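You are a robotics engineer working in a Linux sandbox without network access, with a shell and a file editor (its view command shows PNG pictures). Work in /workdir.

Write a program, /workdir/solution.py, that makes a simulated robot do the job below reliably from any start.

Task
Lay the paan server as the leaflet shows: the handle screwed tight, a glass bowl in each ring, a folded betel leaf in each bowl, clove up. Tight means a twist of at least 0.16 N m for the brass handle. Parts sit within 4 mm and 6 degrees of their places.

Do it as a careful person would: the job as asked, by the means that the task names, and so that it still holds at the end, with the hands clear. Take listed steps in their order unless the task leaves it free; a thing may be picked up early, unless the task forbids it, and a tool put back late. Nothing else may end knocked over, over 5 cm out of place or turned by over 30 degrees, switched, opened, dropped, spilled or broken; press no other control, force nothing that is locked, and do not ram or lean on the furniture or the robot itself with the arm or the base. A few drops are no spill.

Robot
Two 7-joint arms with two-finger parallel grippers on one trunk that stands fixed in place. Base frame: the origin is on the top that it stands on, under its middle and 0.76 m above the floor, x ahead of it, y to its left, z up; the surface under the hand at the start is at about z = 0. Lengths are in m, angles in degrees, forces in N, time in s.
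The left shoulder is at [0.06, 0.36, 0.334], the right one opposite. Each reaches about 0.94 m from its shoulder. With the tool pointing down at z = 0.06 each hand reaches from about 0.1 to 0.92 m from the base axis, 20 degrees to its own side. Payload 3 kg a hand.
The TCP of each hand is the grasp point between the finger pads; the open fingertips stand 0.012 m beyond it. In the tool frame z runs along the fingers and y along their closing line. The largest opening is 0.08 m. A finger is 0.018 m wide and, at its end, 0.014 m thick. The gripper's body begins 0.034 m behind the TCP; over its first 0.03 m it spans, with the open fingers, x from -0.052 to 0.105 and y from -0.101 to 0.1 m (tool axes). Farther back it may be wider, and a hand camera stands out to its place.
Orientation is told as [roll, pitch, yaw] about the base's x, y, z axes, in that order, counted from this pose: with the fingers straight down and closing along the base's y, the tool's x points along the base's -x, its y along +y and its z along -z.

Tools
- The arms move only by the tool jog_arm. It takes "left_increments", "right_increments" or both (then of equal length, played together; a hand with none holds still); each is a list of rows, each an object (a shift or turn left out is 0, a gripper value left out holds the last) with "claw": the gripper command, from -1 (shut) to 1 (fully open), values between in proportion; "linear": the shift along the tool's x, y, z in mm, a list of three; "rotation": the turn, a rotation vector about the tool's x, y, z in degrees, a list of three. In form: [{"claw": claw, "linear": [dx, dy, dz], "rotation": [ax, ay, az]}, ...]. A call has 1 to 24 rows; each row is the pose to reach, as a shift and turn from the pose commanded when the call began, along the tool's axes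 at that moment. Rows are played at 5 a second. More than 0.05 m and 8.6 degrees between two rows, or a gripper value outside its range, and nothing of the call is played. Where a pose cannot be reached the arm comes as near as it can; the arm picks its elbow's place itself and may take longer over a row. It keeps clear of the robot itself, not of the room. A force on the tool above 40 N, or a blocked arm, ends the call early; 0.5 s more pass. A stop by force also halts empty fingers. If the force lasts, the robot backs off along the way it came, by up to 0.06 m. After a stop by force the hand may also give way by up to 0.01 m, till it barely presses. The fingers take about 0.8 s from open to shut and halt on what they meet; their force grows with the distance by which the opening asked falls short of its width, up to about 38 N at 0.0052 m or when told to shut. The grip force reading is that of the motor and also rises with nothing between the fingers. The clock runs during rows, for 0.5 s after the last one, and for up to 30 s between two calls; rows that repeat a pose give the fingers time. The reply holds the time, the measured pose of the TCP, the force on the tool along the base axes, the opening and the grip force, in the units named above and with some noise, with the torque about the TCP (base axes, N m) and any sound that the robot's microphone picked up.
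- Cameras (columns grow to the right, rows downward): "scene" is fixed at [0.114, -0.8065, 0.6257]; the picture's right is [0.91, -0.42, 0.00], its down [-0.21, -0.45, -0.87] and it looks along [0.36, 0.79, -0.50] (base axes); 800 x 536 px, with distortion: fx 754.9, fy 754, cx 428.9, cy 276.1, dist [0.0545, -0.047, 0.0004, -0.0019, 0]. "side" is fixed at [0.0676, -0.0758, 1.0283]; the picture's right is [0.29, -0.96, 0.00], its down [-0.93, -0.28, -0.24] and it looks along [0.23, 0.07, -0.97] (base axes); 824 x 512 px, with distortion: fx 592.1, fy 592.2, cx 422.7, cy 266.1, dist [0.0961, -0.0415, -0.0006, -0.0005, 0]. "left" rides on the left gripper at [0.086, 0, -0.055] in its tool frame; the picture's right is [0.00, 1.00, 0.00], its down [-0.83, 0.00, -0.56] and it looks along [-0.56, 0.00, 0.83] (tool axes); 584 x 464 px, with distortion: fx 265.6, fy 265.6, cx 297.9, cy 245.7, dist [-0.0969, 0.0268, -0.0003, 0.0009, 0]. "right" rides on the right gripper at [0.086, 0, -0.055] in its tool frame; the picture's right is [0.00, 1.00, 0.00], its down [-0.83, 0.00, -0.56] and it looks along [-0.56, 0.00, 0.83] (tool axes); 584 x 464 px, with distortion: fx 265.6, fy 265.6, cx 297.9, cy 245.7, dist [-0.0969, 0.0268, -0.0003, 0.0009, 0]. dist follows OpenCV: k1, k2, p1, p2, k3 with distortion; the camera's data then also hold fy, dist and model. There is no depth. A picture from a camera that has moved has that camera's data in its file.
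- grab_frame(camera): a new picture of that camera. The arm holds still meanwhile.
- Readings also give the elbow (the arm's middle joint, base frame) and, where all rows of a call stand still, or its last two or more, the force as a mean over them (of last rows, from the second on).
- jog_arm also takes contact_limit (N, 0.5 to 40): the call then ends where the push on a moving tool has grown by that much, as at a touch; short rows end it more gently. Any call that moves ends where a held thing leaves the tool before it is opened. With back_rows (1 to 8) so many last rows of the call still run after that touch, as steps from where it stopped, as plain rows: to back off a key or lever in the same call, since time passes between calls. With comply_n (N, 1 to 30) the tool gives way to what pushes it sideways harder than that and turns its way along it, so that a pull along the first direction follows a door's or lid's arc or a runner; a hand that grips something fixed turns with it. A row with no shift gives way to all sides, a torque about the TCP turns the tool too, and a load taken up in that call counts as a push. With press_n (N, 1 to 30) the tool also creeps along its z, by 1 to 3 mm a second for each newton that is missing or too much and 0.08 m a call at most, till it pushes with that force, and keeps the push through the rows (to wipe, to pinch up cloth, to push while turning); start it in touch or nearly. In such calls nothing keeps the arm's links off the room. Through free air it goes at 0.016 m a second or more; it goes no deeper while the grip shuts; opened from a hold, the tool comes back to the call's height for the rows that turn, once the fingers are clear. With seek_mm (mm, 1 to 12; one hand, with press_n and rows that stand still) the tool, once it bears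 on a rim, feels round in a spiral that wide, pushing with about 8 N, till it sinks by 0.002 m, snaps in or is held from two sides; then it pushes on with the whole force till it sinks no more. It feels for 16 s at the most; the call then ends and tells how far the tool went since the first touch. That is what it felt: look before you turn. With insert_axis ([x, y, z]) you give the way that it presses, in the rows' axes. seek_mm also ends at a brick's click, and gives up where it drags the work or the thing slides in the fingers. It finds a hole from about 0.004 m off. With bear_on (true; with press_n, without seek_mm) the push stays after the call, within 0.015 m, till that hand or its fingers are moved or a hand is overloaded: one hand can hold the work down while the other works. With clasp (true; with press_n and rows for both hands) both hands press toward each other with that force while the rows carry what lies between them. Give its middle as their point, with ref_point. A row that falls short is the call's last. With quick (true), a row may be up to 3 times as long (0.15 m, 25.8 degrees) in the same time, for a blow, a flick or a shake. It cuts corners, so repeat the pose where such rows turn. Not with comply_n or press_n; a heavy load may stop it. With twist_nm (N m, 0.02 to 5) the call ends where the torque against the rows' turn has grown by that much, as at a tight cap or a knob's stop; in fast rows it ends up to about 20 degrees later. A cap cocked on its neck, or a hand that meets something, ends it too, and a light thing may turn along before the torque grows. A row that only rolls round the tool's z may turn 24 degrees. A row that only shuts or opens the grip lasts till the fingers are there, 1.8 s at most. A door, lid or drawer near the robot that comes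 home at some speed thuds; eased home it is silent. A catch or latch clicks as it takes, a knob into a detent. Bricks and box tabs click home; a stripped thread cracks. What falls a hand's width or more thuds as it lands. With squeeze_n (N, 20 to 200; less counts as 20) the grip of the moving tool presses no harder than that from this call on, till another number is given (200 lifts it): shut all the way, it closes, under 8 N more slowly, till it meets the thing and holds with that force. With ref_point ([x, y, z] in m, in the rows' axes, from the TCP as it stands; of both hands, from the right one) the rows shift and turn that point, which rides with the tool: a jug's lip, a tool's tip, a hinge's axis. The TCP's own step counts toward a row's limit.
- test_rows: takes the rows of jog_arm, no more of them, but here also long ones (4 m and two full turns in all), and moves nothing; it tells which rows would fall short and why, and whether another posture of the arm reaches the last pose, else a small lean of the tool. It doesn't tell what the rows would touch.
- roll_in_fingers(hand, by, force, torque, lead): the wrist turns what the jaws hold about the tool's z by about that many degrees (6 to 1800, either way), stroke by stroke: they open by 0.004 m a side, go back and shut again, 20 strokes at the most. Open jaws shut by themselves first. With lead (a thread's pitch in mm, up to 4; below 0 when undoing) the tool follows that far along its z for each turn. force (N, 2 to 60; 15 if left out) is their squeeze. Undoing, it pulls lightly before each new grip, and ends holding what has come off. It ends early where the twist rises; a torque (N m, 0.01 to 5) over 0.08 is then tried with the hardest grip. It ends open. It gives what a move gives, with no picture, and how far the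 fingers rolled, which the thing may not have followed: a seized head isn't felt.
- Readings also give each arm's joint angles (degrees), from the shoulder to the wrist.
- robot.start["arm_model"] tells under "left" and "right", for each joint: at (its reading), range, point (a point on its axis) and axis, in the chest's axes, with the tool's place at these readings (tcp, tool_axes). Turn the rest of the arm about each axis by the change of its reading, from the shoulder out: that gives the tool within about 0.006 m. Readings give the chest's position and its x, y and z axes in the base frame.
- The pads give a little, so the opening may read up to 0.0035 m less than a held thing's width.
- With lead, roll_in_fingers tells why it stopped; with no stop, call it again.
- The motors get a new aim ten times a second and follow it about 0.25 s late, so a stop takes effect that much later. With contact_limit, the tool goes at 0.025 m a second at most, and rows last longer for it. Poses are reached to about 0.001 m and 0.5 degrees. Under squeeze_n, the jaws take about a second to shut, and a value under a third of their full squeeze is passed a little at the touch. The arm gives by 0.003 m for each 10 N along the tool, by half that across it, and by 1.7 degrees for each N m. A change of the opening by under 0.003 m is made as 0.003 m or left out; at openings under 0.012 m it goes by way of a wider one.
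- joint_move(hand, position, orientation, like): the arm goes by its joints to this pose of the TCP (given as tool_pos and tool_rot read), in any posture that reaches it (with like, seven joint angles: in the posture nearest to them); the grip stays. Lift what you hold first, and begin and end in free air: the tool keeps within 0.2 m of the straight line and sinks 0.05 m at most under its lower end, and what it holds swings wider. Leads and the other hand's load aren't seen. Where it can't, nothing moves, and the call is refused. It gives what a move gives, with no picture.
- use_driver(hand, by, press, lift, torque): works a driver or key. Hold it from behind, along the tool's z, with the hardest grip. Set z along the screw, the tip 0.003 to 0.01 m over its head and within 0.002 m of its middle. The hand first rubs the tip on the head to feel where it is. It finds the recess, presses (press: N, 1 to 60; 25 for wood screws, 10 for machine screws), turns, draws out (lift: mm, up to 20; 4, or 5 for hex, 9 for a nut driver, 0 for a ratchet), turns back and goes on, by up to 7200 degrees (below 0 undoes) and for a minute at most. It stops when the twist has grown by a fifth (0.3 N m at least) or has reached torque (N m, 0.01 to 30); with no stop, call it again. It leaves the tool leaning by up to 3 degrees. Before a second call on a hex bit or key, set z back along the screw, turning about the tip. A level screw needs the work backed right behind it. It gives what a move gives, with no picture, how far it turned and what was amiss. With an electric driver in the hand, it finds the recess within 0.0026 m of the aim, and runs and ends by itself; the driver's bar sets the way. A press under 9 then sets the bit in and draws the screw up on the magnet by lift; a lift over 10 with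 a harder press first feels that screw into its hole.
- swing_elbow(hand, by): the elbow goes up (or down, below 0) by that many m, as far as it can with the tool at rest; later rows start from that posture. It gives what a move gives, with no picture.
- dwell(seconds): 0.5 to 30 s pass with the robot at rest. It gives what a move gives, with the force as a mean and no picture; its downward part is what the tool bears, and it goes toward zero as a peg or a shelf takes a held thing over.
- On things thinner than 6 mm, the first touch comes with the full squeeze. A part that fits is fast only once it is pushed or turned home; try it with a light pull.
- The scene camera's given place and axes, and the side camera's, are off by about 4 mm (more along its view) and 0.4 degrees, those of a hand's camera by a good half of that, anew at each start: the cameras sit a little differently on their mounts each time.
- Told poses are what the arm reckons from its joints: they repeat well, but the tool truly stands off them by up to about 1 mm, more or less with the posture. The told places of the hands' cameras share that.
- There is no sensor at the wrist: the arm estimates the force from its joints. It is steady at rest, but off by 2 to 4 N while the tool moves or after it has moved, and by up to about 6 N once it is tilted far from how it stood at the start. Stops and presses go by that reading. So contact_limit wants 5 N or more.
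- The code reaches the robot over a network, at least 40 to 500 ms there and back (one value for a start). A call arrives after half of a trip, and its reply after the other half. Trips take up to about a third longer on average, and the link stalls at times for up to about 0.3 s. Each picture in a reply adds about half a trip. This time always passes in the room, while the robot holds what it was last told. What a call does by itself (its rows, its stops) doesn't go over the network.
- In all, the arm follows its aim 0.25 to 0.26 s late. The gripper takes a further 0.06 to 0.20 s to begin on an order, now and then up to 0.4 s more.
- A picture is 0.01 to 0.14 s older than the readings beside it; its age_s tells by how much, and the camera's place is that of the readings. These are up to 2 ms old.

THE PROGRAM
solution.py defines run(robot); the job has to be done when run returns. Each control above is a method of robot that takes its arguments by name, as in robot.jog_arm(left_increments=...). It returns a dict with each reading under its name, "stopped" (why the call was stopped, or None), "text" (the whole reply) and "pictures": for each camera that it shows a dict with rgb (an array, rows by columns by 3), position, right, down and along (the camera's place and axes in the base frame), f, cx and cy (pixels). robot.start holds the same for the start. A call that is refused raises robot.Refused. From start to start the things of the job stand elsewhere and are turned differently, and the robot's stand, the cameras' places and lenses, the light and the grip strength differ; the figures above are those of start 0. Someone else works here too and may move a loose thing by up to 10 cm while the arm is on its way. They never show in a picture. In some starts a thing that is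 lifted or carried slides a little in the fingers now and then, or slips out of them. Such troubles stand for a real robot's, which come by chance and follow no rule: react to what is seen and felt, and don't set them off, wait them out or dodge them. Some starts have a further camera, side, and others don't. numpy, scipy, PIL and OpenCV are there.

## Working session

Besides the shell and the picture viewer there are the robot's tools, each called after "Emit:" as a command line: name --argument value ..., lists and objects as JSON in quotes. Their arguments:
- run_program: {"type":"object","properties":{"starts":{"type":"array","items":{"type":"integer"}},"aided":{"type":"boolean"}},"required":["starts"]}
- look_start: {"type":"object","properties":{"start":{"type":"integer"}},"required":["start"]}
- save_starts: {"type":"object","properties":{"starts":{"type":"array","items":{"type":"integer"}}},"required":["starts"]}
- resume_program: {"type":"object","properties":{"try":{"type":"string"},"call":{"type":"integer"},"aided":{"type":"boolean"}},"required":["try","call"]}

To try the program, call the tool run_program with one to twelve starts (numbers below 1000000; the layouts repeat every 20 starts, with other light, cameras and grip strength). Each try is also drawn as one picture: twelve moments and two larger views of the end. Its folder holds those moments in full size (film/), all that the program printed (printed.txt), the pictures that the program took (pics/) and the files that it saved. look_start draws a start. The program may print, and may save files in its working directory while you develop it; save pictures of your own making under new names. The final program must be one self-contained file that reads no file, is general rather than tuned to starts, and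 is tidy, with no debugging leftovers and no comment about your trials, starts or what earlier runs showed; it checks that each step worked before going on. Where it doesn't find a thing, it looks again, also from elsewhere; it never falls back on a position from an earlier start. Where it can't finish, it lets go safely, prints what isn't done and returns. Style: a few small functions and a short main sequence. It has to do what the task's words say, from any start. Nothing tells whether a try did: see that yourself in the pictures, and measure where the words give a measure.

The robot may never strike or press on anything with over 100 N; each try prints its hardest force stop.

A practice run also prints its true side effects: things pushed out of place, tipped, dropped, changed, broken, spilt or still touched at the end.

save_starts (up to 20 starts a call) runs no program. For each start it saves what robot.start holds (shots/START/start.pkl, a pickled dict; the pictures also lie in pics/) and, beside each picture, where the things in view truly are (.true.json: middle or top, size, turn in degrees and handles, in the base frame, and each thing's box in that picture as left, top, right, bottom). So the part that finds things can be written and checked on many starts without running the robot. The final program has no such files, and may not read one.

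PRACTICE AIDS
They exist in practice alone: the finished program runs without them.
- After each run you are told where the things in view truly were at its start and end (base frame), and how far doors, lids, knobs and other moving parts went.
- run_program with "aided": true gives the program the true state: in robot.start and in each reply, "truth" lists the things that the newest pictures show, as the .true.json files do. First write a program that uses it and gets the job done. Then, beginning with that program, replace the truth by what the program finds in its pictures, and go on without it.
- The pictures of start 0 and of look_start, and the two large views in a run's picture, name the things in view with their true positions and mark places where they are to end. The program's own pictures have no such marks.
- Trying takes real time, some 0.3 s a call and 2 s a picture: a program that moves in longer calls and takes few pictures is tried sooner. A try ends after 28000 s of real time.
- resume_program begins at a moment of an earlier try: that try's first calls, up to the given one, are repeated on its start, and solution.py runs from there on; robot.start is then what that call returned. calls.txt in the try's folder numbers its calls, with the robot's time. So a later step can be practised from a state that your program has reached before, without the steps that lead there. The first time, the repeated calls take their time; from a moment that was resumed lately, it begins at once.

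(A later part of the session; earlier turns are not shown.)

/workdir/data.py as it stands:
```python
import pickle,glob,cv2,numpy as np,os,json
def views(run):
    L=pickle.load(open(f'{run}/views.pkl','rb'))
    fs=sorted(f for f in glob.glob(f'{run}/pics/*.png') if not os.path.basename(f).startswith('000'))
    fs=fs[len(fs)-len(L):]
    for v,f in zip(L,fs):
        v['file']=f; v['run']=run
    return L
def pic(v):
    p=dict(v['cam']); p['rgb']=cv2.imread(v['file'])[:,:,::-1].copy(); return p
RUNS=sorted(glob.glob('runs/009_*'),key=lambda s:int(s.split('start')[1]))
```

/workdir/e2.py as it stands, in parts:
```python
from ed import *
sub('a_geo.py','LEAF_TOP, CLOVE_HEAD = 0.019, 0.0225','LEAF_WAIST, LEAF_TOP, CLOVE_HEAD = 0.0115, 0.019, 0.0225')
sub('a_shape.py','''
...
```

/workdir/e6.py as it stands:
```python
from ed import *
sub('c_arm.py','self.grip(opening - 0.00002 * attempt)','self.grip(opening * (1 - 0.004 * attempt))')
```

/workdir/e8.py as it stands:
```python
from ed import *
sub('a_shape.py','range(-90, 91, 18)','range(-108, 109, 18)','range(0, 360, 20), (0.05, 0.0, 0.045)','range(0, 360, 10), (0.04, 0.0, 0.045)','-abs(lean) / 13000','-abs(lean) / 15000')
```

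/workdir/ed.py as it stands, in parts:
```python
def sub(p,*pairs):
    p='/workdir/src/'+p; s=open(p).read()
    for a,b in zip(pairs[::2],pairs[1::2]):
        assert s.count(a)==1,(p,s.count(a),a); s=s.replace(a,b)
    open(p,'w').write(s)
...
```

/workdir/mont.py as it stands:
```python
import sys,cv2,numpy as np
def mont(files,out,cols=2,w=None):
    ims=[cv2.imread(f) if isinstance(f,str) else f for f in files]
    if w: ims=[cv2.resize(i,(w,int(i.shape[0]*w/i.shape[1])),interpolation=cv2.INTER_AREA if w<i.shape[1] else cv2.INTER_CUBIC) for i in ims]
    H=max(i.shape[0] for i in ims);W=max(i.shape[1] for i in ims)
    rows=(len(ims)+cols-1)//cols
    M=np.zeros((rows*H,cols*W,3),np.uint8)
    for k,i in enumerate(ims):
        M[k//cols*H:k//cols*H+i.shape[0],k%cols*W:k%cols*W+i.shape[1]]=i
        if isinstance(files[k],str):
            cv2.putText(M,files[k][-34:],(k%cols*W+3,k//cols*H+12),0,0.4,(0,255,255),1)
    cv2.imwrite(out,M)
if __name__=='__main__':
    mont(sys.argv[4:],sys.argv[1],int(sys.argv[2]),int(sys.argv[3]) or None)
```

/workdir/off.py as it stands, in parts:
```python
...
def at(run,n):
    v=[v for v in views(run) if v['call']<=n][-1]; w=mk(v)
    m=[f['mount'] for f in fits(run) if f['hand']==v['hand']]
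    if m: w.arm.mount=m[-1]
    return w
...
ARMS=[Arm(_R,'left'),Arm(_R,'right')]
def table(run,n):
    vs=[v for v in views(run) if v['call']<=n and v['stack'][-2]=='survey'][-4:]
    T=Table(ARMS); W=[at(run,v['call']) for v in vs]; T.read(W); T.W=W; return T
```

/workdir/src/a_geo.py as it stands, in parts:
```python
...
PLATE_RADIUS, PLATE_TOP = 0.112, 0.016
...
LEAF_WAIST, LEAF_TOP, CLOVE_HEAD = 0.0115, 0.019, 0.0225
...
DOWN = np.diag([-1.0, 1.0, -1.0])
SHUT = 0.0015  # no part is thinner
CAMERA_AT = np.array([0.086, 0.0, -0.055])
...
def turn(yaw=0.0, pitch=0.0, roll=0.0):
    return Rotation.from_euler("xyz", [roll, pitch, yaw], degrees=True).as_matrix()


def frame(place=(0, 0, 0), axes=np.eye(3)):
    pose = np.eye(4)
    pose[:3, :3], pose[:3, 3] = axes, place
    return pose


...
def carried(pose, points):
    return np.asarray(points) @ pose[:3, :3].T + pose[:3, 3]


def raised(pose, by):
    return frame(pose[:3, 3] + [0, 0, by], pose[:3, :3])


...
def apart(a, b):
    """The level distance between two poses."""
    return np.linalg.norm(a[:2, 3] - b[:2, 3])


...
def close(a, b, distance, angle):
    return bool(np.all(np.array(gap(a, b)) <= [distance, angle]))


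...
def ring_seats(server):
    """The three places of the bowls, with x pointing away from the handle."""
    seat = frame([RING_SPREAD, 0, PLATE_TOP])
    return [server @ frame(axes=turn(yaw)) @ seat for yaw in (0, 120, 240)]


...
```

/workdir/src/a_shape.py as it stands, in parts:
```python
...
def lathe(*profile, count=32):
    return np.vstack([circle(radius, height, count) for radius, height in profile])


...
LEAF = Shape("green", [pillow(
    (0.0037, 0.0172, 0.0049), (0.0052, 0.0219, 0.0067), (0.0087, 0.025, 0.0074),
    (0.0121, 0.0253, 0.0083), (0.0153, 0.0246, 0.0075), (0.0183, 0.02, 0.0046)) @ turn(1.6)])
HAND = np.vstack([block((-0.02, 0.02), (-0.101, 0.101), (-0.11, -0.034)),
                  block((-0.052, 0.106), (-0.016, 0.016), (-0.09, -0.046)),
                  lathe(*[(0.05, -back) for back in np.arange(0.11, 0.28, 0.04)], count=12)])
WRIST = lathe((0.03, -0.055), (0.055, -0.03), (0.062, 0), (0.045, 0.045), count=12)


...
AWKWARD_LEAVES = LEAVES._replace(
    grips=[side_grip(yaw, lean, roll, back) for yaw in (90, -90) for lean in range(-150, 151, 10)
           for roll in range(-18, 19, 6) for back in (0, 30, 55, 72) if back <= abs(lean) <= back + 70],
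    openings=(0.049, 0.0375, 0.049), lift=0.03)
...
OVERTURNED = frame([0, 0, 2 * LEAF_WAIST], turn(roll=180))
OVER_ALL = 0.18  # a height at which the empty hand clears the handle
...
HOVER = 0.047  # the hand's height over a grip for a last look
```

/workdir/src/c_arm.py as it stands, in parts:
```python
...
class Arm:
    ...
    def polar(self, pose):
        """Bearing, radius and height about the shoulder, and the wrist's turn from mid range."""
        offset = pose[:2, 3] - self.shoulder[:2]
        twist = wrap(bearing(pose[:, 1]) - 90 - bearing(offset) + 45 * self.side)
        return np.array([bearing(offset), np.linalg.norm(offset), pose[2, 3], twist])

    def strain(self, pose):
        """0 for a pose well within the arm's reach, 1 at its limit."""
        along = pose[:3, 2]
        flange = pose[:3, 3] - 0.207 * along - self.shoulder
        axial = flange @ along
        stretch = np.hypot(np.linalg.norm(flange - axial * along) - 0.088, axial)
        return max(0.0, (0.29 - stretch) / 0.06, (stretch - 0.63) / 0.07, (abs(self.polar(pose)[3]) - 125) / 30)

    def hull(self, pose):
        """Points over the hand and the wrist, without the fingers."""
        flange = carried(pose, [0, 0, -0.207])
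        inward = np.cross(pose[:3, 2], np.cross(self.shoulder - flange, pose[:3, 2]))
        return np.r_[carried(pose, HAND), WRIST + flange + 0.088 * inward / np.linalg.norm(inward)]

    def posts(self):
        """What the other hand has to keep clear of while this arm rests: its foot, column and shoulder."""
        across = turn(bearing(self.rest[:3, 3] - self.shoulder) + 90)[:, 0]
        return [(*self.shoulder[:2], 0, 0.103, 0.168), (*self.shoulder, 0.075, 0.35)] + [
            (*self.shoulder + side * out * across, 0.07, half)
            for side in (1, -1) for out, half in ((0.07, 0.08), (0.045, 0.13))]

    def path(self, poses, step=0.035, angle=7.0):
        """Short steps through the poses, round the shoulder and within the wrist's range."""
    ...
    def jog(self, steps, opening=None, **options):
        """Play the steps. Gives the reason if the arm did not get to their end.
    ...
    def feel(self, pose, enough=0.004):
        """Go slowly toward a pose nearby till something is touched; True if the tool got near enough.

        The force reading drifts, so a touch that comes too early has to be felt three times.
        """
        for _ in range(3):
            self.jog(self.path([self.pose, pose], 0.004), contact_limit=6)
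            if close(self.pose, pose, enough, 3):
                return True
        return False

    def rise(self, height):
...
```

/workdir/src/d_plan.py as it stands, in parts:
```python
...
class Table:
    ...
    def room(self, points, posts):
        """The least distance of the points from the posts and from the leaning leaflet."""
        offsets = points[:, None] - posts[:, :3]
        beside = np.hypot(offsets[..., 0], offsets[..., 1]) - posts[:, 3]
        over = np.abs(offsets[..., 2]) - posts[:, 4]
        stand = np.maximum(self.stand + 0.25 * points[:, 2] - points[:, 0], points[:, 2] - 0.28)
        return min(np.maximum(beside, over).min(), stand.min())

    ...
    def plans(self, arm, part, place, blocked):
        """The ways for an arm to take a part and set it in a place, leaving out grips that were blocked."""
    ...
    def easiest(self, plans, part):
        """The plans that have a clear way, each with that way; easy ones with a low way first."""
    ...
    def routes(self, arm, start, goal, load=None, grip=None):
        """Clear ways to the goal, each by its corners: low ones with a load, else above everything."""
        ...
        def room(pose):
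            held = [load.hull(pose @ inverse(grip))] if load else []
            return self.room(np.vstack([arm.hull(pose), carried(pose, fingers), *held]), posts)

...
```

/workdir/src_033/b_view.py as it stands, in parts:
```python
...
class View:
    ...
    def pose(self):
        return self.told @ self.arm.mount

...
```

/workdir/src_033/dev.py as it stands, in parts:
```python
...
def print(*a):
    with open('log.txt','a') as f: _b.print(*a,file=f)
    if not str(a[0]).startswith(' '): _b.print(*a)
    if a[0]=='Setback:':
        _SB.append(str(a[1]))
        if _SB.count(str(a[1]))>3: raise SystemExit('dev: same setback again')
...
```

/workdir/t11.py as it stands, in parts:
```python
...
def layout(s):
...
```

Emit:
run_program --starts '[10,16,2]' --aided true

```text
start 10: the program ran to its end; ended at 335 s after 146 calls; force stops 0; side effects: none; picture: runs/036_start10/film.png
truly, at the start (base frame, m): paan server middle [0.305, 0.155, 0.016], turned -90.0 degrees; glass serving bowl middle [0.237, 0.35, 0.035], turned -90.0 degrees; folded betel leaf middle [0.199, -0.08, 0.02], turned -104.0 degrees; glass serving bowl middle [0.355, 0.35, 0.035], turned -50.0 degrees; folded betel leaf middle [0.309, -0.015, 0.02], turned 87.0 degrees; glass serving bowl middle [0.473, 0.35, 0.035], turned -10.0 degrees; folded betel leaf middle [0.182, -0.004, 0.015], turned -132.0 degrees; brass handle middle [0.472, -0.035, 0.071], turned -91.0 degrees; glass bowl middle [0.664, 0.402, 0.027], turned -1.0 degrees; folded betel leaf piece middle [0.659, 0.403, 0.011], its own corners [[0.652, 0.39, 0.011], [0.651, 0.391, 0.014], [0.672, 0.414, 0.017], [0.675, 0.414, 0.016]], 53% lying open; steel tumbler middle [0.615, 0.515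, 0.049], turned -90.0 degrees; rolled betel leaf piece middle [0.658, 0.421, 0.011], its own corners [[0.646, 0.413, 0.007], [0.644, 0.414, 0.009], [0.668, 0.433, 0.017], [0.671, 0.43, 0.013]], 37% lying open; dark betel leaf piece middle [0.667, 0.403, 0.006], its own corners [[0.657, 0.386, 0.006], [0.646, 0.397, 0.006], [0.671, 0.42, 0.006], [0.685, 0.399, 0.007]], 100% lying open; pale betel leaf piece middle [0.672, 0.391, 0.005], its own corners [[0.666, 0.386, 0.005], [0.665, 0.389, 0.005], [0.676, 0.398, 0.005], [0.679, 0.396, 0.006]], 100% lying open; pointed betel leaf piece middle [0.673, 0.416, 0.009], its own corners [[0.661, 0.397, 0.005], [0.648, 0.413, 0.006], [0.692, 0.419, 0.018], [0.693, 0.418, 0.017]], 100% lying open; lid middle [0.6, -0.28, 0.093], turned -102.0 degrees
truly, at the end (base frame, m): paan server middle [0.305, 0.155, 0.016], turned -90.0 degrees; glass serving bowl middle [0.272, 0.1, 0.043], turned 154.0 degrees; folded betel leaf middle [0.199, -0.08, 0.02], turned -104.0 degrees; glass serving bowl middle [0.367, 0.153, 0.043], turned -31.0 degrees; folded betel leaf middle [0.309, -0.015, 0.02], turned 87.0 degrees; glass serving bowl middle [0.271, 0.21, 0.043], turned -175.0 degrees; folded betel leaf middle [0.182, -0.004, 0.015], turned -132.0 degrees; brass handle middle [0.305, 0.155, 0.082], turned -57.0 degrees; fresh betel leaf middle [0.399, 0.594, 0.005], its own corners [[0.341, 0.611, 0.004], [0.356, 0.552, 0.006], [0.412, 0.562, 0.005], [0.395, 0.629, 0.004]], 100% lying open; steel thali middle [0.37, 0.56, 0.012], turned -90.0 degrees; fresh betel leaf middle [0.321, 0.555, 0.005], its own corners [[0.297, 0.498, 0.004], [0.355, 0.504, 0.005], [0.324, 0.62, 0.004], [0.321, 0.62, 0.004]], 100% lying open; fresh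 betel leaf middle [0.397, 0.516, 0.005], its own corners [[0.359, 0.555, 0.005], [0.345, 0.506, 0.006], [0.402, 0.49, 0.005], [0.416, 0.537, 0.004]], 100% lying open; napkin middle [0.31, 0.785, 0.002], its own corners [[0.233, 0.853, 0.001], [0.232, 0.847, 0.002], [0.237, 0.848, 0.003], [0.239, 0.85, 0.004]], 27% lying open; side plate middle [0.31, -0.435, 0.01], turned -90.0 degrees; lid middle [0.56, -0.45, 0.059], turned -12.0 degrees; steel tumbler middle [0.615, 0.515, 0.049], turned -90.0 degrees
The server is laid.
END calls 146 pics 29 clock 335.4 real 323

start 16: the program ran to its end; ended at 392 s after 192 calls; force stops 0; side effects: none; picture: runs/036_start16/film.png
truly, at the start (base frame, m): paan server middle [0.316, 0.147, 0.016], turned -89.0 degrees; glass serving bowl middle [0.237, 0.35, 0.035], turned -90.0 degrees; folded betel leaf middle [0.246, -0.078, 0.02], turned 109.0 degrees; glass serving bowl middle [0.355, 0.35, 0.035], turned -50.0 degrees; folded betel leaf middle [0.319, -0.033, 0.02], turned -18.0 degrees; glass serving bowl middle [0.473, 0.35, 0.035], turned -10.0 degrees; folded betel leaf middle [0.394, -0.042, 0.02], turned 29.0 degrees; brass handle middle [0.47, -0.038, 0.071], turned -90.0 degrees; lid middle [0.6, -0.28, 0.093], turned -102.0 degrees; steel cup of rock sugar middle [0.47, -0.155, 0.02], turned -90.0 degrees; steel cup of cardamom pods middle [0.415, -0.235, 0.02], turned -90.0 degrees; steel cup of fennel seeds middle [0.38, -0.15, 0.02], turned -90.0 degrees; bowl board middle [0.355, 0.35, 0.004], turned -90.0 degrees; honey jar middle [0.6, -0.28, 0.048], turned -102.0 degrees; leaflet middle [0.651, 0.107, 0.133], turned -90.0 degrees; leaf board middle [0.355, -0.038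, 0.01], turned -90.0 degrees
truly, at the end (base frame, m): paan server middle [0.316, 0.147, 0.016], turned -89.0 degrees; glass serving bowl middle [0.284, 0.093, 0.043], turned -162.0 degrees; folded betel leaf middle [0.246, -0.078, 0.02], turned 109.0 degrees; glass serving bowl middle [0.378, 0.148, 0.043], turned -33.0 degrees; folded betel leaf middle [0.319, -0.033, 0.02], turned -18.0 degrees; glass serving bowl middle [0.283, 0.201, 0.043], turned -129.0 degrees; folded betel leaf middle [0.394, -0.042, 0.02], turned 29.0 degrees; brass handle middle [0.316, 0.147, 0.082], turned -62.0 degrees; fresh betel leaf middle [0.399, 0.594, 0.005], its own corners [[0.341, 0.611, 0.004], [0.356, 0.552, 0.006], [0.412, 0.562, 0.005], [0.395, 0.629, 0.004]], 100% lying open; steel thali middle [0.37, 0.56, 0.012], turned -90.0 degrees; fresh betel leaf middle [0.321, 0.555, 0.005], its own corners [[0.297, 0.498, 0.004], [0.355, 0.504, 0.005], [0.325, 0.62, 0.004], [0.321, 0.62, 0.004]], 100% lying open; fresh betel leaf middle [0.397, 0.516, 0.005], its own corners [[0.359, 0.555, 0.005], [0.345, 0.506, 0.006], [0.402, 0.49, 0.005], [0.416, 0.537, 0.004]], 100% lying open; napkin middle [0.31, 0.785, 0.002], its own corners [[0.233, 0.853, 0.001], [0.232, 0.847, 0.002], [0.237, 0.848, 0.003], [0.239, 0.85, 0.004]], 27% lying open; side plate middle [0.31, -0.435, 0.01], turned -90.0 degrees; lid middle [0.56, -0.45, 0.059], turned -12.0 degrees; steel tumbler middle [0.615, 0.515, 0.049], turned -90.0 degrees
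Setback: the fingers met something beside the bowl
The server is laid.
END calls 192 pics 34 clock 391.5 real 370

start 2: the program ran to its end; ended at 333 s after 150 calls; force stops 0; side effects: none; picture: runs/036_start2/film.png
truly, at the start (base frame, m): paan server middle [0.255, 0.005, 0.016], turned -90.0 degrees; glass serving bowl middle [0.187, 0.2, 0.035], turned -90.0 degrees; folded betel leaf middle [0.179, -0.161, 0.02], turned 101.0 degrees; glass serving bowl middle [0.305, 0.2, 0.035], turned -50.0 degrees; folded betel leaf middle [0.335, -0.215, 0.02], turned 84.0 degrees; glass serving bowl middle [0.423, 0.2, 0.035], turned -10.0 degrees; folded betel leaf middle [0.359, -0.153, 0.02], turned -4.0 degrees; brass handle middle [0.42, -0.188, 0.071], turned -90.0 degrees; leaflet middle [0.595, -0.021, 0.133], turned -91.0 degrees; lid middle [0.55, -0.43, 0.093], turned -102.0 degrees; lid middle [0.51, -0.6, 0.059], turned -12.0 degrees; honey jar middle [0.55, -0.43, 0.048], turned -102.0 degrees; steel cup of cardamom pods middle [0.365, -0.385, 0.02], turned -90.0 degrees; steel cup of rock sugar middle [0.42, -0.305, 0.02], turned -90.0 degrees; side plate middle [0.26, -0.585, 0.01], turned -90.0 degrees; steel cup of fennel seeds middle [0.33, -0.3, 0.02], turned -90.0 degrees
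truly, at the end (base frame, m): paan server middle [0.255, 0.005, 0.016], turned -90.0 degrees; glass serving bowl middle [0.223, -0.052, 0.043], turned -133.0 degrees; folded betel leaf middle [0.179, -0.161, 0.02], turned 101.0 degrees; glass serving bowl middle [0.316, 0.005, 0.043], turned -47.0 degrees; folded betel leaf middle [0.335, -0.215, 0.02], turned 84.0 degrees; glass serving bowl middle [0.223, 0.061, 0.043], turned -58.0 degrees; folded betel leaf middle [0.359, -0.153, 0.02], turned -4.0 degrees; brass handle middle [0.255, 0.005, 0.082], turned -49.0 degrees; lid middle [0.51, -0.6, 0.059], turned -12.0 degrees; side plate middle [0.26, -0.585, 0.01], turned -90.0 degrees; napkin middle [0.26, 0.635, 0.002], its own corners [[0.183, 0.703, 0.001], [0.182, 0.697, 0.002], [0.187, 0.698, 0.003], [0.189, 0.7, 0.004]], 27% lying open; water jug middle [0.59, 0.61, 0.105], turned -125.0 degrees; food box middle [0.51, -0.6, 0.03], turned -12.0 degrees; lid middle [0.55, -0.43, 0.093], turned -102.0 degrees; fresh betel leaf middle [0.349, 0.444, 0.005], its own corners [[0.291, 0.461, 0.004], [0.306, 0.402, 0.006], [0.362, 0.412, 0.005], [0.345, 0.479, 0.004]], 100% lying open; steel thali middle [0.32, 0.41, 0.012], turned -90.0 degrees
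The server is laid.
END calls 150 pics 31 clock 333.2 real 323
```

```bash
cd /workdir && grep -h "held\|stop \|Setback" runs/036_*/log.txt | grep -v handle | cut -c1-230; grep -B8 Setback runs/036_start16/log.txt | cut -c1-230
```

```text
   stop 61 stopped in row 12 (right hand): the force on the t rows 12 from [0.3042, 0.1548, 0.1751] [-0.9, 0.4, -2.3] to [0.306, 0.1543, 0.1354] [0.5, 1.2, -1.8] 0.0272 28.4
 fit 82 held r 1 m0.28 bowl [239 350  39] t1.2 err [ 3.5 -0.8  0.8] T2
 fit 86 held r 1 m0.29 bowl [269  98  54] t1.4 err [-2.1 -1.5  2.5] T2
   stop 88 stopped in row 11 (right hand): the force on the t rows 11 from [0.2416, 0.1302, 0.0939] [-1.6, 0.2, -0.1] to [0.2421, 0.1306, 0.0598] [-2.2, 2.1, 1.3] 0.0045 28.4
 fit 102 held r 1 m0.49 bowl [358 348  37] t5.4 err [ 2.7 -0.3 -1.3] T3
 fit 106 held r 1 m0.60 bowl [365 156  48] t0.9 err [ 1.   1.  -1.7] T4
   stop 109 stopped in row 11 (right hand): the force on the t rows 11 from [0.356, 0.1125, 0.0943] [0.4, 0.4, -1.4] to [0.3565, 0.1122, 0.0604] [-0.1, 0.0, 0.1] 0.0045 27.6
 fit 124 held r 1 m0.52 bowl [475 350  41] t3.4 err [1.2 0.2 3.6] T0
 fit 129 held r 1 m0.59 bowl [271 206  50] t2.9 err [ 1.5 -2.   1.5] T2
   stop 132 stopped in row 11 (right hand): the force on the t rows 11 from [0.2425, 0.2393, 0.0946] [-1.3, 1.6, -1.3] to [0.242, 0.24, 0.0616] [0.2, 2.4, -2.2] 0.0042 28.0
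   stop 59 stopped in row 11 (right hand): the force on the t rows 11 from [0.3156, 0.1473, 0.175] [1.1, 0.1, -0.9] to [0.316, 0.1472, 0.1363] [-0.1, 0.7, -1.7] 0.027 44.2
 fit 80 held r 1 m0.63 bowl [235 349  44] t4.8 err [ 1.2 -0.9  5.9] T1
 fit 84 held r 1 m0.50 bowl [283  94  52] t3.1 err [-0.7 -1.7  3.4] T2
   stop 87 stopped in row 10 (right hand): the force on the t rows 11 from [0.2413, 0.092, 0.0947] [1.2, -0.7, -3.9] to [0.2407, 0.0916, 0.0612] [2.0, -0.5, -3.3] 0.0044 43.9
 fit 101 held r 1 m0.52 bowl [353 349  42] t4.3 err [ 1.2 -1.8  5.2] T1
 fit 105 held r 1 m0.54 bowl [378 150  52] t2.7 err [0.3 1.2 4.7] T2
   stop 108 stopped in row 10 (right hand): the force on the t rows 11 from [0.367, 0.1055, 0.0938] [1.0, 1.0, -1.2] to [0.3676, 0.106, 0.0624] [0.9, 1.8, -1.3] 0.0042 43.7
   stop 125 stopped in row 7 (right hand): the arm was blocked rows 8 from [0.4831, 0.3085, 0.0823] [0.8, -1.1, -0.6] to [0.4879, 0.3092, 0.0705] [0.6, 0.0, -0.9] 0.0302 0.1
   stop 126 stopped in row 5 (right hand): the arm was blocked rows 5 from [0.4879, 0.3092, 0.0705] [0.6, 0.0, -0.9] to [0.4893, 0.3123, 0.0696] [0.8, -0.4, -2.4] 0.0302 0.0
   stop 127 stopped in row 5 (right hand): the arm was blocked rows 5 from [0.4893, 0.3123, 0.0696] [0.8, -0.4, -2.4] to [0.4912, 0.3111, 0.0676] [0.7, 0.3, -3.0] 0.0302 0.1
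Setback: the fingers met something beside the bowl
 fit 171 held r 1 m0.73 bowl [473 349  40] t3.5 err [-1.7  1.1  3.2] T1
 fit 176 held r 1 m0.47 bowl [284 200  48] t2.1 err [0.6 0.  1.2] T4
   stop 178 stopped in row 10 (right hand): the force on the t rows 11 from [0.2506, 0.2299, 0.0906] [-0.5, 2.0, 0.4] to [0.2506, 0.2296, 0.0607] [-0.1, 2.3, 0.5] 0.0044 44.5
   stop 55 stopped in row 11 (right hand): the force on the t rows 11 from [0.2549, 0.0061, 0.175] [0.8, 0.6, -1.4] to [0.2547, 0.0053, 0.1358] [0.3, 0.7, -0.1] 0.0272 43.1
 fit 79 held l 1 m0.79 bowl [186 202  39] t1.9 err [0.3 1.1 1. ] T1
 fit 83 held l 1 m0.72 bowl [219 -43  41] t6.6 err [-1.5  4.8 -7.7] T3
 fit 86 held l 1 m0.83 bowl [227 -57  61] t8.9 err [ 1.3 -0.5  2. ] T8
 fit 89 held l 1 m0.78 bowl [223 -48  47] t2.2 err [ 0.5  0.9 -1.9] T2
   stop 92 stopped in row 11 (left hand): the force on the to rows 11 from [0.1857, -0.0736, 0.0978] [2.0, -0.2, -0.3] to [0.1866, -0.074, 0.0608] [-0.7, -2.0, 0.7] 0.0044 43.6
 fit 106 held l 1 m0.87 bowl [305 201  39] t1.3 err [0.6 1.  1.7] T1
 fit 109 held l 1 m0.76 bowl [318   3  47] t2.7 err [ 0.5  0.5 -2.3] T2
   stop 112 stopped in row 11 (left hand): the force on the to rows 11 from [0.308, -0.0386, 0.0982] [-0.4, 1.7, -0.5] to [0.3074, -0.0382, 0.0598] [-1.6, -0.1, 1.4] 0.0044 43.3
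 fit 131 held r 1 m0.79 bowl [424 198  35] t0.9 err [ 1.4 -0.6 -3.5] T1
 fit 135 held r 1 m0.59 bowl [225  59  52] t1.4 err [ 0.4 -2.2 -1.9] T0
   stop 138 stopped in row 11 (right hand): the force on the t rows 11 from [0.1849, 0.0842, 0.0984] [2.9, 2.4, 0.1] to [0.1861, 0.084, 0.0605] [2.1, 2.4, 1.8] 0.0046 42.8
   test: right hand would fall short: row 8, 9, 10, 11 (row 8: the arm would meet the other arm; short by 0.059 m and 37.0 degrees; another posture of the arm reaches the last pose)
   test: right hand would fall short: row 8, 9, 10, 11 (row 8: the arm would meet the other arm; short by 0.059 m and 37.0 degrees; another posture of the arm reaches the last pose)
 fit 123 grasp r 1 m0.78 bowl [472 351   9] t1.2 err [-1.   0.7  1.4] T0
 fit 123 grasp r 5 m0.91 bowl [473 351   9] t1.2 err [-0.5  0.7  1.4] T0
 fit 123 grasp r 1 m0.78 bowl [473 351   9] t1.4 err [-0.7  0.9  1.5] T0
   stop 125 stopped in row 7 (right hand): the arm was blocked rows 8 from [0.4831, 0.3085, 0.0823] [0.8, -1.1, -0.6] to [0.4879, 0.3092, 0.0705] [0.6, 0.0, -0.9] 0.0302 0.1
   stop 126 stopped in row 5 (right hand): the arm was blocked rows 5 from [0.4879, 0.3092, 0.0705] [0.6, 0.0, -0.9] to [0.4893, 0.3123, 0.0696] [0.8, -0.4, -2.4] 0.0302 0.0
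   stop 127 stopped in row 5 (right hand): the arm was blocked rows 5 from [0.4893, 0.3123, 0.0696] [0.8, -0.4, -2.4] to [0.4912, 0.3111, 0.0676] [0.7, 0.3, -3.0] 0.0302 0.1
Setback: the fingers met something beside the bowl
```

```bash
cd /workdir && ls runs/036_start16/film; sed -n '120,130p' runs/036_start16/calls.txt; cat > t30.py <<'E'
from off import *
r='runs/036_start16'
w=at(r,123);print(w.v['pos'],w.v['rot']);a=ARMS[1];P=raised(w.tool,-0.03);print(P,a.strain(P),a.polar(P)); h=a.hull(P);print(h.min(0),h.max(0)); print(carried(P,[0,0,-.207]))
T=table(r,45);print(T.stand,T.room(h,T.posts()))
cv2.imwrite('v/a1.png',w.bgr)
E
python3 t30.py
```

```text
00_0s.png
01_12s.png
02_33s.png
03_45s.png
04_68s.png
05_82s.png
06_206s.png
07_231s.png
08_273s.png
09_311s.png
10_369s.png
11_392s.png
120 268.3 s jog_arm
121 269.6 s jog_arm
122 273.4 s jog_arm
123 273.5 s grab_frame
124 274.7 s jog_arm
125 276.6 s jog_arm
126 278.1 s jog_arm
127 279.7 s jog_arm
128 279.8 s test_rows
129 284.0 s jog_arm
130 284.1 s test_rows
[0.4832, 0.3072, 0.1008] [14.6, -29.2, 7.7]
[[-0.87 -0.25  0.43  0.48]
 [-0.12  0.94  0.31  0.31]
 [-0.49  0.22 -0.84  0.07]
 [ 0.    0.    0.    1.  ]] 0.0 [ 57.61   0.79   0.07 -87.67]
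[0.31 0.11 0.05] [0.51 0.39 0.33]
[0.39 0.24 0.25]
0.5551027812279311 0.0069946064977063765
```

View /workdir/runs/036_start16/film.png

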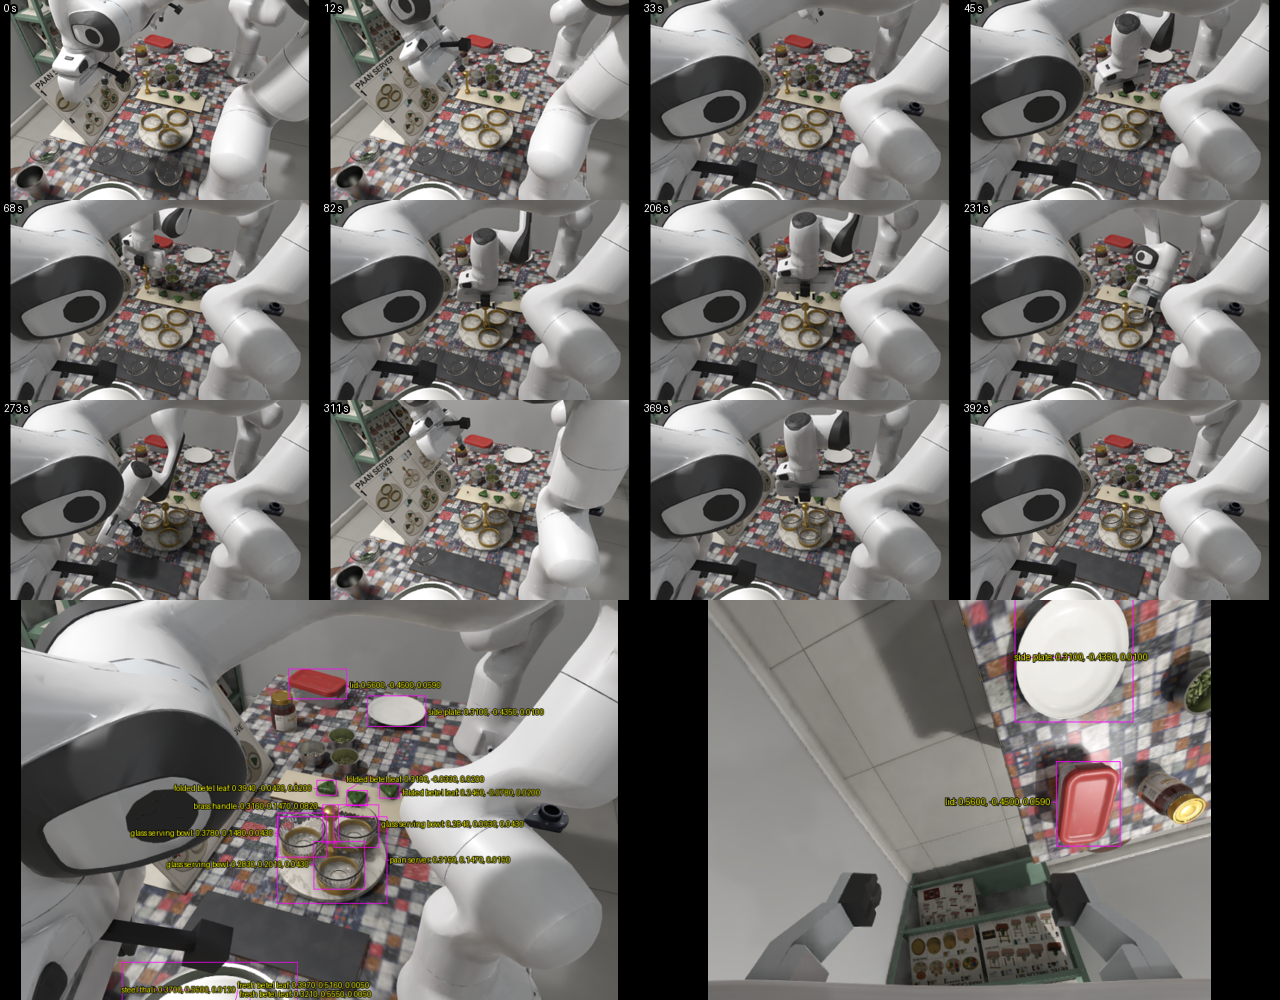

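```bash
cd /workdir && OMP_NUM_THREADS=1 timeout 280 python3 t11.py 0 > v/before.txt; python3 - <<'E'
from ed import *
sub('a_shape.py',"""WRIST = lathe((0.03, -0.055), (0.055, -0.03), (0.062, 0), (0.045, 0.045), count=12)
""","""WRIST = lathe((0.025, -0.058), *[(0.051, along) for along in (-0.04, 0, 0.03, 0.06, 0.095)], (0.025, 0.125), count=12)
""")
sub('c_arm.py','''        """Points over the hand and the wrist, without the fingers."""
        flange = carried(pose, [0, 0, -0.207])
        inward = np.cross(pose[:3, 2], np.cross(self.shoulder - flange, pose[:3, 2]))
        return np.r_[carried(pose, HAND), WRIST + flange + 0.088 * inward / np.linalg.norm(inward)]
''','''        """Points over the hand and the wrist, which stands out to the arm's left; without the fingers."""
        along, flange = pose[:3, 2], carried(pose, [0, 0, -HAND_LENGTH])
        left = np.cross(along, self.shoulder - flange)
        left /= np.linalg.norm(left)
        return np.r_[carried(pose, HAND), flange + (WRIST + [0, WRIST_OFFSET, 0]) @ [along, np.cross(left, along), left]]
''','''0.207 * along''','''HAND_LENGTH * along''','''- 0.088, axial)''','''- WRIST_OFFSET, axial)''',
'''            self.jog(self.path([self.pose, pose], 0.004), contact_limit=6)
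            if close(self.pose, pose, enough, 3):
                return True
        return False
''','''            stopped = self.jog(self.path([self.pose, pose], 0.004), contact_limit=6)
            if close(self.pose, pose, enough, 3) or "blocked" in str(stopped):
                break
        return close(self.pose, pose, enough, 3)
''')
sub('a_geo.py','''SHUT = 0.0015''','''HAND_LENGTH, WRIST_OFFSET = 0.207, 0.088
SHUT = 0.0015''')
E
OMP_NUM_THREADS=1 timeout 290 python3 t11.py 0 > v/after.txt; paste -d'\n' v/before.txt v/after.txt
```

```text
0:  hL0.0/0/h59 bR0.2/12/h50 bR0.1/12/h51 bR0.1/12/h51 lL0.7/0/h104 lL0.6/0/h104 lR1.0/0/h104 lL2.4/0/h26 lR2.5/0/h26 lR2.4/0/h26 31s
0:  hL0.0/0/h59 bR0.2/12/h50 bR0.1/12/h51 bR0.1/12/h51 lL0.7/0/h104 lL0.6/0/h104 lR1.0/0/h104 lL2.4/0/h26 lR2.5/0/h26 lR2.4/0/h26 26s
1:  hR0.0/0/h59 bR0.8/12/h50 bR0.1/12/h51 bR0.5/12/h51 lL2.4/0/h106 lL0.7/0/h105 lL0.6/0/h105 14s
1:  hR0.0/0/h59 bR0.8/12/h50 bR0.1/12/h51 bR0.5/12/h51 lL2.4/0/h106 lL0.7/0/h105 lL0.6/0/h105 11s
2:  hR0.0/0/h59 bR0.8/12/h50 bR0.1/12/h51 bR0.5/12/h51 lL1.4/0/h104 lL0.8/0/h104 lL0.7/0/h105 15s
2:  hR0.0/0/h59 bR0.8/12/h50 bR0.1/12/h51 bR0.5/12/h51 lL1.4/0/h104 lL0.8/0/h104 lL0.7/0/h105 11s
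3:  hR0.0/0/h59 bR0.4/12/h51 bR0.1/12/h51 bR0.1/12/h51 lR2.7/22/h105 lL0.8/0/h104 lR3.9/22/h110 15s
3:  hR0.0/0/h59 bR0.4/12/h51 bR0.1/12/h51 bR0.1/12/h51 lR2.7/22/h105 lL0.8/0/h104 lR3.9/22/h110 12s
4:  hR0.0/0/h59 bR0.5/12/h50 bR0.1/12/h51 bR0.1/12/h51 lR3.2/22/h105 lL0.7/0/h104 lL0.7/0/h104 lL2.4/0/h26 lR2.5/0/h26 lR2.4/0/h26 28s
4:  hR0.0/0/h59 bR0.5/12/h50 bR0.1/12/h51 bR0.1/12/h51 lR3.2/22/h105 lL0.7/0/h104 lL0.7/0/h104 lL2.4/0/h26 lR2.5/0/h26 lR2.4/0/h26 24s
5:  hR0.0/0/h59 bR0.5/12/h51 bR0.2/12/h51 bR1.0/12/h51 lR0.9/0/h104 lR0.6/0/h105 lR0.6/0/h104 16s
5:  hR0.0/0/h59 bR7.8/19/h50 bR0.2/12/h51 bR1.0/12/h51 lR0.9/0/h104 lR0.6/0/h105 lR0.6/0/h104 20s
6:  hR0.0/0/h59 bR0.2/12/h50 bL0.1/12/h51 bR0.1/12/h51 lL9.5/66/h114 lL0.8/0/h104 lL0.8/0/h105 14s
6:  hR0.0/0/h59 bR0.2/12/h50 bL0.1/12/h51 bR0.1/12/h51 lL9.5/66/h114 lL0.8/0/h104 lL0.8/0/h105 11s
7:  hR0.0/0/h58 bR0.2/12/h50 bR0.1/12/h51 bR0.1/12/h51 lL2.0/0/h105 lL0.7/0/h105 lR2.6/11/h107 14s
7:  hR0.0/0/h58 bR0.2/12/h50 bR0.1/12/h51 bR0.1/12/h51 lL2.0/0/h105 lL0.7/0/h105 lR2.6/11/h107 12s
8:  hR0.0/0/h59 bL0.7/12/h50 bR0.1/12/h51 bL0.1/12/h51 lL0.7/0/h105 lL1.1/0/h104 lL0.7/0/h105 lL2.4/0/h26 lR2.5/0/h26 lL2.5/0/h26 26s
8:  hR0.0/0/h59 bL0.7/12/h50 bR0.1/12/h51 bL0.1/12/h51 lL0.7/0/h105 lL1.1/0/h104 lL0.7/0/h105 lL2.4/0/h26 lR2.5/0/h26 lL2.5/0/h26 23s
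9:  hL0.0/0/h59 bR0.2/12/h51 bR0.1/12/h51 bR0.1/12/h51 lL2.0/0/h105 lL0.7/0/h105 lL0.6/0/h104 15s
9:  hL0.0/0/h59 bR0.2/12/h51 bR0.1/12/h51 bR0.1/12/h51 lL2.0/0/h105 lL0.7/0/h105 lL0.6/0/h104 13s
10:  hR0.0/0/h59 bR0.5/12/h51 bR0.2/12/h51 bR1.0/12/h51 lR4.7/22/h111 lL0.7/0/h104 lR0.8/0/h105 15s
10:  hR0.0/0/h59 bR7.8/19/h50 bR0.2/12/h51 bR1.0/12/h51 lR4.9/22/h111 lL0.7/0/h104 lR0.8/0/h105 20s
11:  hR0.0/0/h59 bR0.5/12/h51 bR0.2/12/h51 bR1.0/12/h51 lR1.1/0/h104 lR0.7/0/h105 lR0.5/0/h104 14s
11:  hR0.0/0/h59 bR7.8/19/h50 bR0.2/12/h51 bR1.0/12/h51 lR1.1/0/h104 lR0.7/0/h105 lR0.5/0/h104 22s
12:  hR0.0/0/h59 bR0.2/12/h50 bR0.1/12/h51 bR0.1/12/h51 lL4.5/0/h111 lL0.6/0/h104 lR0.7/0/h104 lL2.4/0/h26 lR2.5/0/h26 lR2.4/0/h26 23s
12:  hR0.0/0/h59 bR0.2/12/h50 bR0.1/12/h51 bR0.1/12/h51 lL4.5/0/h111 lL0.6/0/h104 lR0.7/0/h104 lL2.4/0/h26 lR2.5/0/h26 lR2.4/0/h26 23s
13:  hL0.0/0/h59 bR0.8/12/h50 bR0.1/12/h51 bR0.5/12/h51 lL7.6/55/h112 lL1.2/0/h104 lL0.8/0/h104 12s
13:  hL0.0/0/h59 bR0.8/12/h50 bR0.1/12/h51 bR0.5/12/h51 lL7.6/55/h112 lL1.2/0/h104 lL0.8/0/h104 12s
14:  hL0.0/0/h59 bR0.8/12/h50 bR0.1/12/h51 bR0.5/12/h51 lL3.6/0/h105 lL0.6/0/h104 lL0.6/0/h105 12s
14:  hL0.0/0/h59 bR0.8/12/h50 bR0.1/12/h51 bR0.5/12/h51 lL3.6/0/h105 lL0.6/0/h104 lL0.6/0/h105 14s
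15:  hR0.0/0/h59 bR0.2/12/h50 bR0.1/12/h51 bR0.1/12/h51 lL0.8/0/h104 lL0.8/0/h104 lR0.7/0/h104 12s
15:  hR0.0/0/h59 bR0.2/12/h50 bR0.1/12/h51 bR0.1/12/h51 lL0.8/0/h104 lL0.8/0/h104 lR0.7/0/h104 15s
16:  hR0.0/0/h59 bR0.1/12/h50 bR0.2/12/h51 bR0.6/12/h51 lR1.5/11/h104 lL0.7/0/h105 lR0.6/0/h104 lL2.5/0/h26 lR2.5/0/h26 lR2.4/0/h26 20s
16:  hR0.0/0/h59 bR5.2/19/h131 bR0.2/12/h51 bR1.0/12/h51 lR1.5/11/h104 lL0.7/0/h105 lR0.6/0/h104 lL2.5/0/h26 lR2.5/0/h26 lR2.4/0/h26 31s
17:  hR0.0/0/h59 bL0.2/12/h50 bL0.1/12/h51 bL0.1/12/h51 lL0.8/0/h104 lL0.7/0/h105 lL0.8/0/h104 11s
17:  hR0.0/0/h59 bL0.2/12/h50 bL0.1/12/h51 bL0.1/12/h51 lL0.8/0/h104 lL0.7/0/h105 lL0.8/0/h104 14s
18:  hL0.0/0/h59 bR0.2/12/h50 bR0.1/12/h51 bR0.1/12/h51 lL0.5/0/h105 lL0.7/0/h105 lR0.7/0/h104 12s
18:  hL0.0/0/h59 bR0.2/12/h50 bR0.1/12/h51 bR0.1/12/h51 lL0.5/0/h105 lL0.7/0/h105 lR0.7/0/h104 15s
19:  hR0.0/0/h59 bR0.4/12/h51 bR0.2/12/h51 bR0.1/12/h51 lR2.8/22/h105 lR0.8/0/h105 lL0.7/0/h105 13s
19:  hR0.0/0/h59 bR0.4/12/h51 bR0.2/12/h51 bR0.1/12/h51 lR2.8/22/h105 lR0.8/0/h105 lL0.7/0/h105 18s
```

```bash
cd /workdir && python3 - <<'E'
from ed import *
sub('a_shape.py',"""WRIST = lathe((0.025, -0.058), *[(0.051, along) for along in (-0.04, 0, 0.03, 0.06, 0.095)], (0.025, 0.125), count=12)
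""","""WRIST = lathe((0.03, -0.055), (0.055, -0.03), (0.062, 0), (0.045, 0.045), count=12)
""")
sub('c_arm.py','''        """Points over the hand and the wrist, which stands out to the arm's left; without the fingers."""
''','''        """Points over the hand without its fingers, the wrist and, where it hangs low, the forearm beside that."""
''','''        return np.r_[carried(pose, HAND), flange + (WRIST + [0, WRIST_OFFSET, 0]) @ [along, np.cross(left, along), left]]
''','''        wrist = flange + WRIST_OFFSET * np.cross(left, along)
        forearm = np.vstack([wrist + out * left + 0.9 * WRIST for out in (0.04, 0.075)])
        return np.r_[carried(pose, HAND), wrist + WRIST, forearm[forearm[:, 2] < OVER_ALL]]
''')
E
OMP_NUM_THREADS=1 timeout 290 python3 t11.py 0 > v/after.txt; diff <(sed 's/ [0-9]*s$//' v/before.txt) <(sed 's/ [0-9]*s$//' v/after.txt)
```

```text
8c8
< 7:  hR0.0/0/h58 bR0.2/12/h50 bR0.1/12/h51 bR0.1/12/h51 lL2.0/0/h105 lL0.7/0/h105 lR2.6/11/h107
---
> 7:  hR0.0/0/h58 bR0.2/12/h50 bR0.1/12/h51 bR0.1/12/h51 lL2.0/0/h105 lL0.7/0/h105 lR2.9/0/h107
```

```bash
cd /workdir && grep -v "test:\|find_bowls\|dwelt\| grip" runs/032_start110/log.txt | grep "clove\|Setback\|survey" | cut -c1-250 | tail -12; cat > t32.py <<'E'
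from t11 import *
def job(a):
    s,k=a;tb,H,B,L=layout(s);H.pose=raised(tb.server,0.019);spots=[b.pose for b in B]
    S=ring_seats(tb.server)
    for b,x in zip(B,S): b.pose=x
    rg=np.random.default_rng(s*100+k);L.sort(key=lambda p:p.pose[0,3]);L=L[rg.integers(len(L)):];l=L[0];spots.append(frame(l.pose[:3,3]));tb.parts=[H]+B+L
    home=l.pose[:3,3];goal=S[rg.integers(3)][:3,3]
    for _ in range(2000):
        p=home+(goal-home)*rg.uniform(.3,1)+rg.normal(size=3)*.04;d=np.linalg.norm(p[:2]-tb.server[:2,3])
        p[2]=0.0135+(PLATE_TOP if d<0.1 else 0)
        q=frame(p,turn(rg.uniform(0,360),40))@frame([0,0,-LEAF_WAIST])@OVERTURNED
        if tb.room(carried(q,LEAF.pieces[0])+[0,0,.004],tb.posts(l))>0.0 and d<0.16: l.pose=q;break
    l.kind,l.lift=AWKWARD_LEAVES,0.03
    spots=[x@frame(axes=turn(y)) for x in sorted(spots,key=lambda x:apart(x,l.pose)) for y in(0,60)]
    def can(pl):
        for x in pl:
            for P in tb.easiest([y for a in ARMS for y in tb.plans(a,l,x,[])],l):
                a=P[0].arm
                if next(tb.routes(a,a.rest,raised(P[0].pick,HOVER)),None): return '%s%.1f'%(a.hand[0],P[0].cost)
    t=time.time();r=[can(spots)]
    if not r[0]:
        l.pose=l.pose@OVERTURNED;r.append(can(spots))
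    return s,(l.pose[:2,3]-tb.server[:2,3]).round(3),round(d,3),r,round(time.time()-t)
if __name__=='__main__':
    with multiprocessing.Pool(2) as P:
        for o in P.imap(job,[(s,k) for k in range(int(sys.argv[1])) for s in range(20)]): print(*o,flush=True)
E
OMP_NUM_THREADS=1 timeout 560 python3 t32.py 1
```

```text
Setback: neither hand can get the leaf to its place
 survey 426 16.7s stand 0.554 cups 3 [('h', 305, 154, 19, 0), ('l', 366, 153, 22, 0), ('l', 276, 206, 24, 17), ('l', 265, 47, 10, 55), ('b', 368, 155, 16, 0), ('b', 274, 210, 16, 0), ('b', 272, 100, 16, 0)]
 clove 456 False yaw 95.7 leaf [261  30  23] t136.5 err [-0.3 -1.4  2.9] T140 y5.7 f0.85
Setback: neither hand can get the leaf to its place
 survey 472 16.3s stand 0.554 cups 3 [('h', 305, 155, 18, 0), ('l', 366, 153, 22, 0), ('l', 266, 47, 11, 56), ('l', 276, 206, 23, 16), ('b', 369, 156, 16, 0), ('b', 272, 99, 16, 0), ('b', 273, 210, 16, 0)]
 clove 487 False yaw 97.8 leaf [259  30  23] t131.2 err [-1.4 -1.2  4. ] T140 y7.8 f0.77
Setback: neither hand can get the leaf to its place
 survey 505 17.1s stand 0.554 cups 3 [('h', 305, 155, 19, 0), ('l', 366, 153, 22, 0), ('l', 265, 46, 11, 51), ('l', 276, 209, 22, 0), ('b', 369, 155, 16, 0), ('b', 273, 100, 16, 0), ('b', 274, 210, 16, 0)]
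Setback: a leaf is not where it was expected
 survey 552 17.8s stand 0.554 cups 3 [('h', 305, 155, 19, 0), ('l', 366, 153, 22, 0), ('l', 265, 47, 11, 55), ('l', 277, 204, 29, 25), ('b', 369, 156, 16, 0), ('b', 273, 99, 16, 0), ('b', 274, 210, 16, 0)]
 clove 566 False yaw 95.7 leaf [259  30  24] t130.9 err [-1.2 -1.6  4.6] T140 y5.7 f0.77
Setback: neither hand can get the leaf to its place
0 [0.15 0.04] 0.15 [None, 'l12.1'] 61
1 [ 0.05 -0.13] 0.144 [None, 'l5.5'] 59
2 [-0.1  -0.09] 0.131 [None, None] 150
3 [-0.09 -0.1 ] 0.139 ['r18.6'] 8
4 [ 0.15 -0.04] 0.151 ['r19.1'] 6
5 [ 0.04 -0.12] 0.129 ['r17.1'] 7
6 [-0.02 -0.16] 0.156 [None, 'r11.4'] 65
7 [ 0.04 -0.11] 0.121 [None, None] 114
8 [-0.1 -0.1] 0.151 [None, 'l10.0'] 60
9 [-0.02 -0.13] 0.136 ['r14.8'] 7
10 [-0.07 -0.13] 0.148 ['r18.7'] 8
11 [ 0.06 -0.14] 0.144 ['l17.9'] 13
12 [ 0.04 -0.12] 0.132 [None, 'r9.3'] 54
13 [ 0.09 -0.11] 0.137 [None, None] 111
14 [-0.1  -0.12] 0.146 [None, 'l8.7'] 61
15 [-0.1 -0.1] 0.145 ['l20.3'] 7
16 [-0.09 -0.11] 0.145 ['l16.8'] 7
17 [-0.01 -0.13] 0.129 [None, None] 94
18 [ 0.03 -0.13] 0.14 ['r13.5'] 6
19 [ 0.13 -0.03] 0.14 [None, 'l6.4'] 51
```

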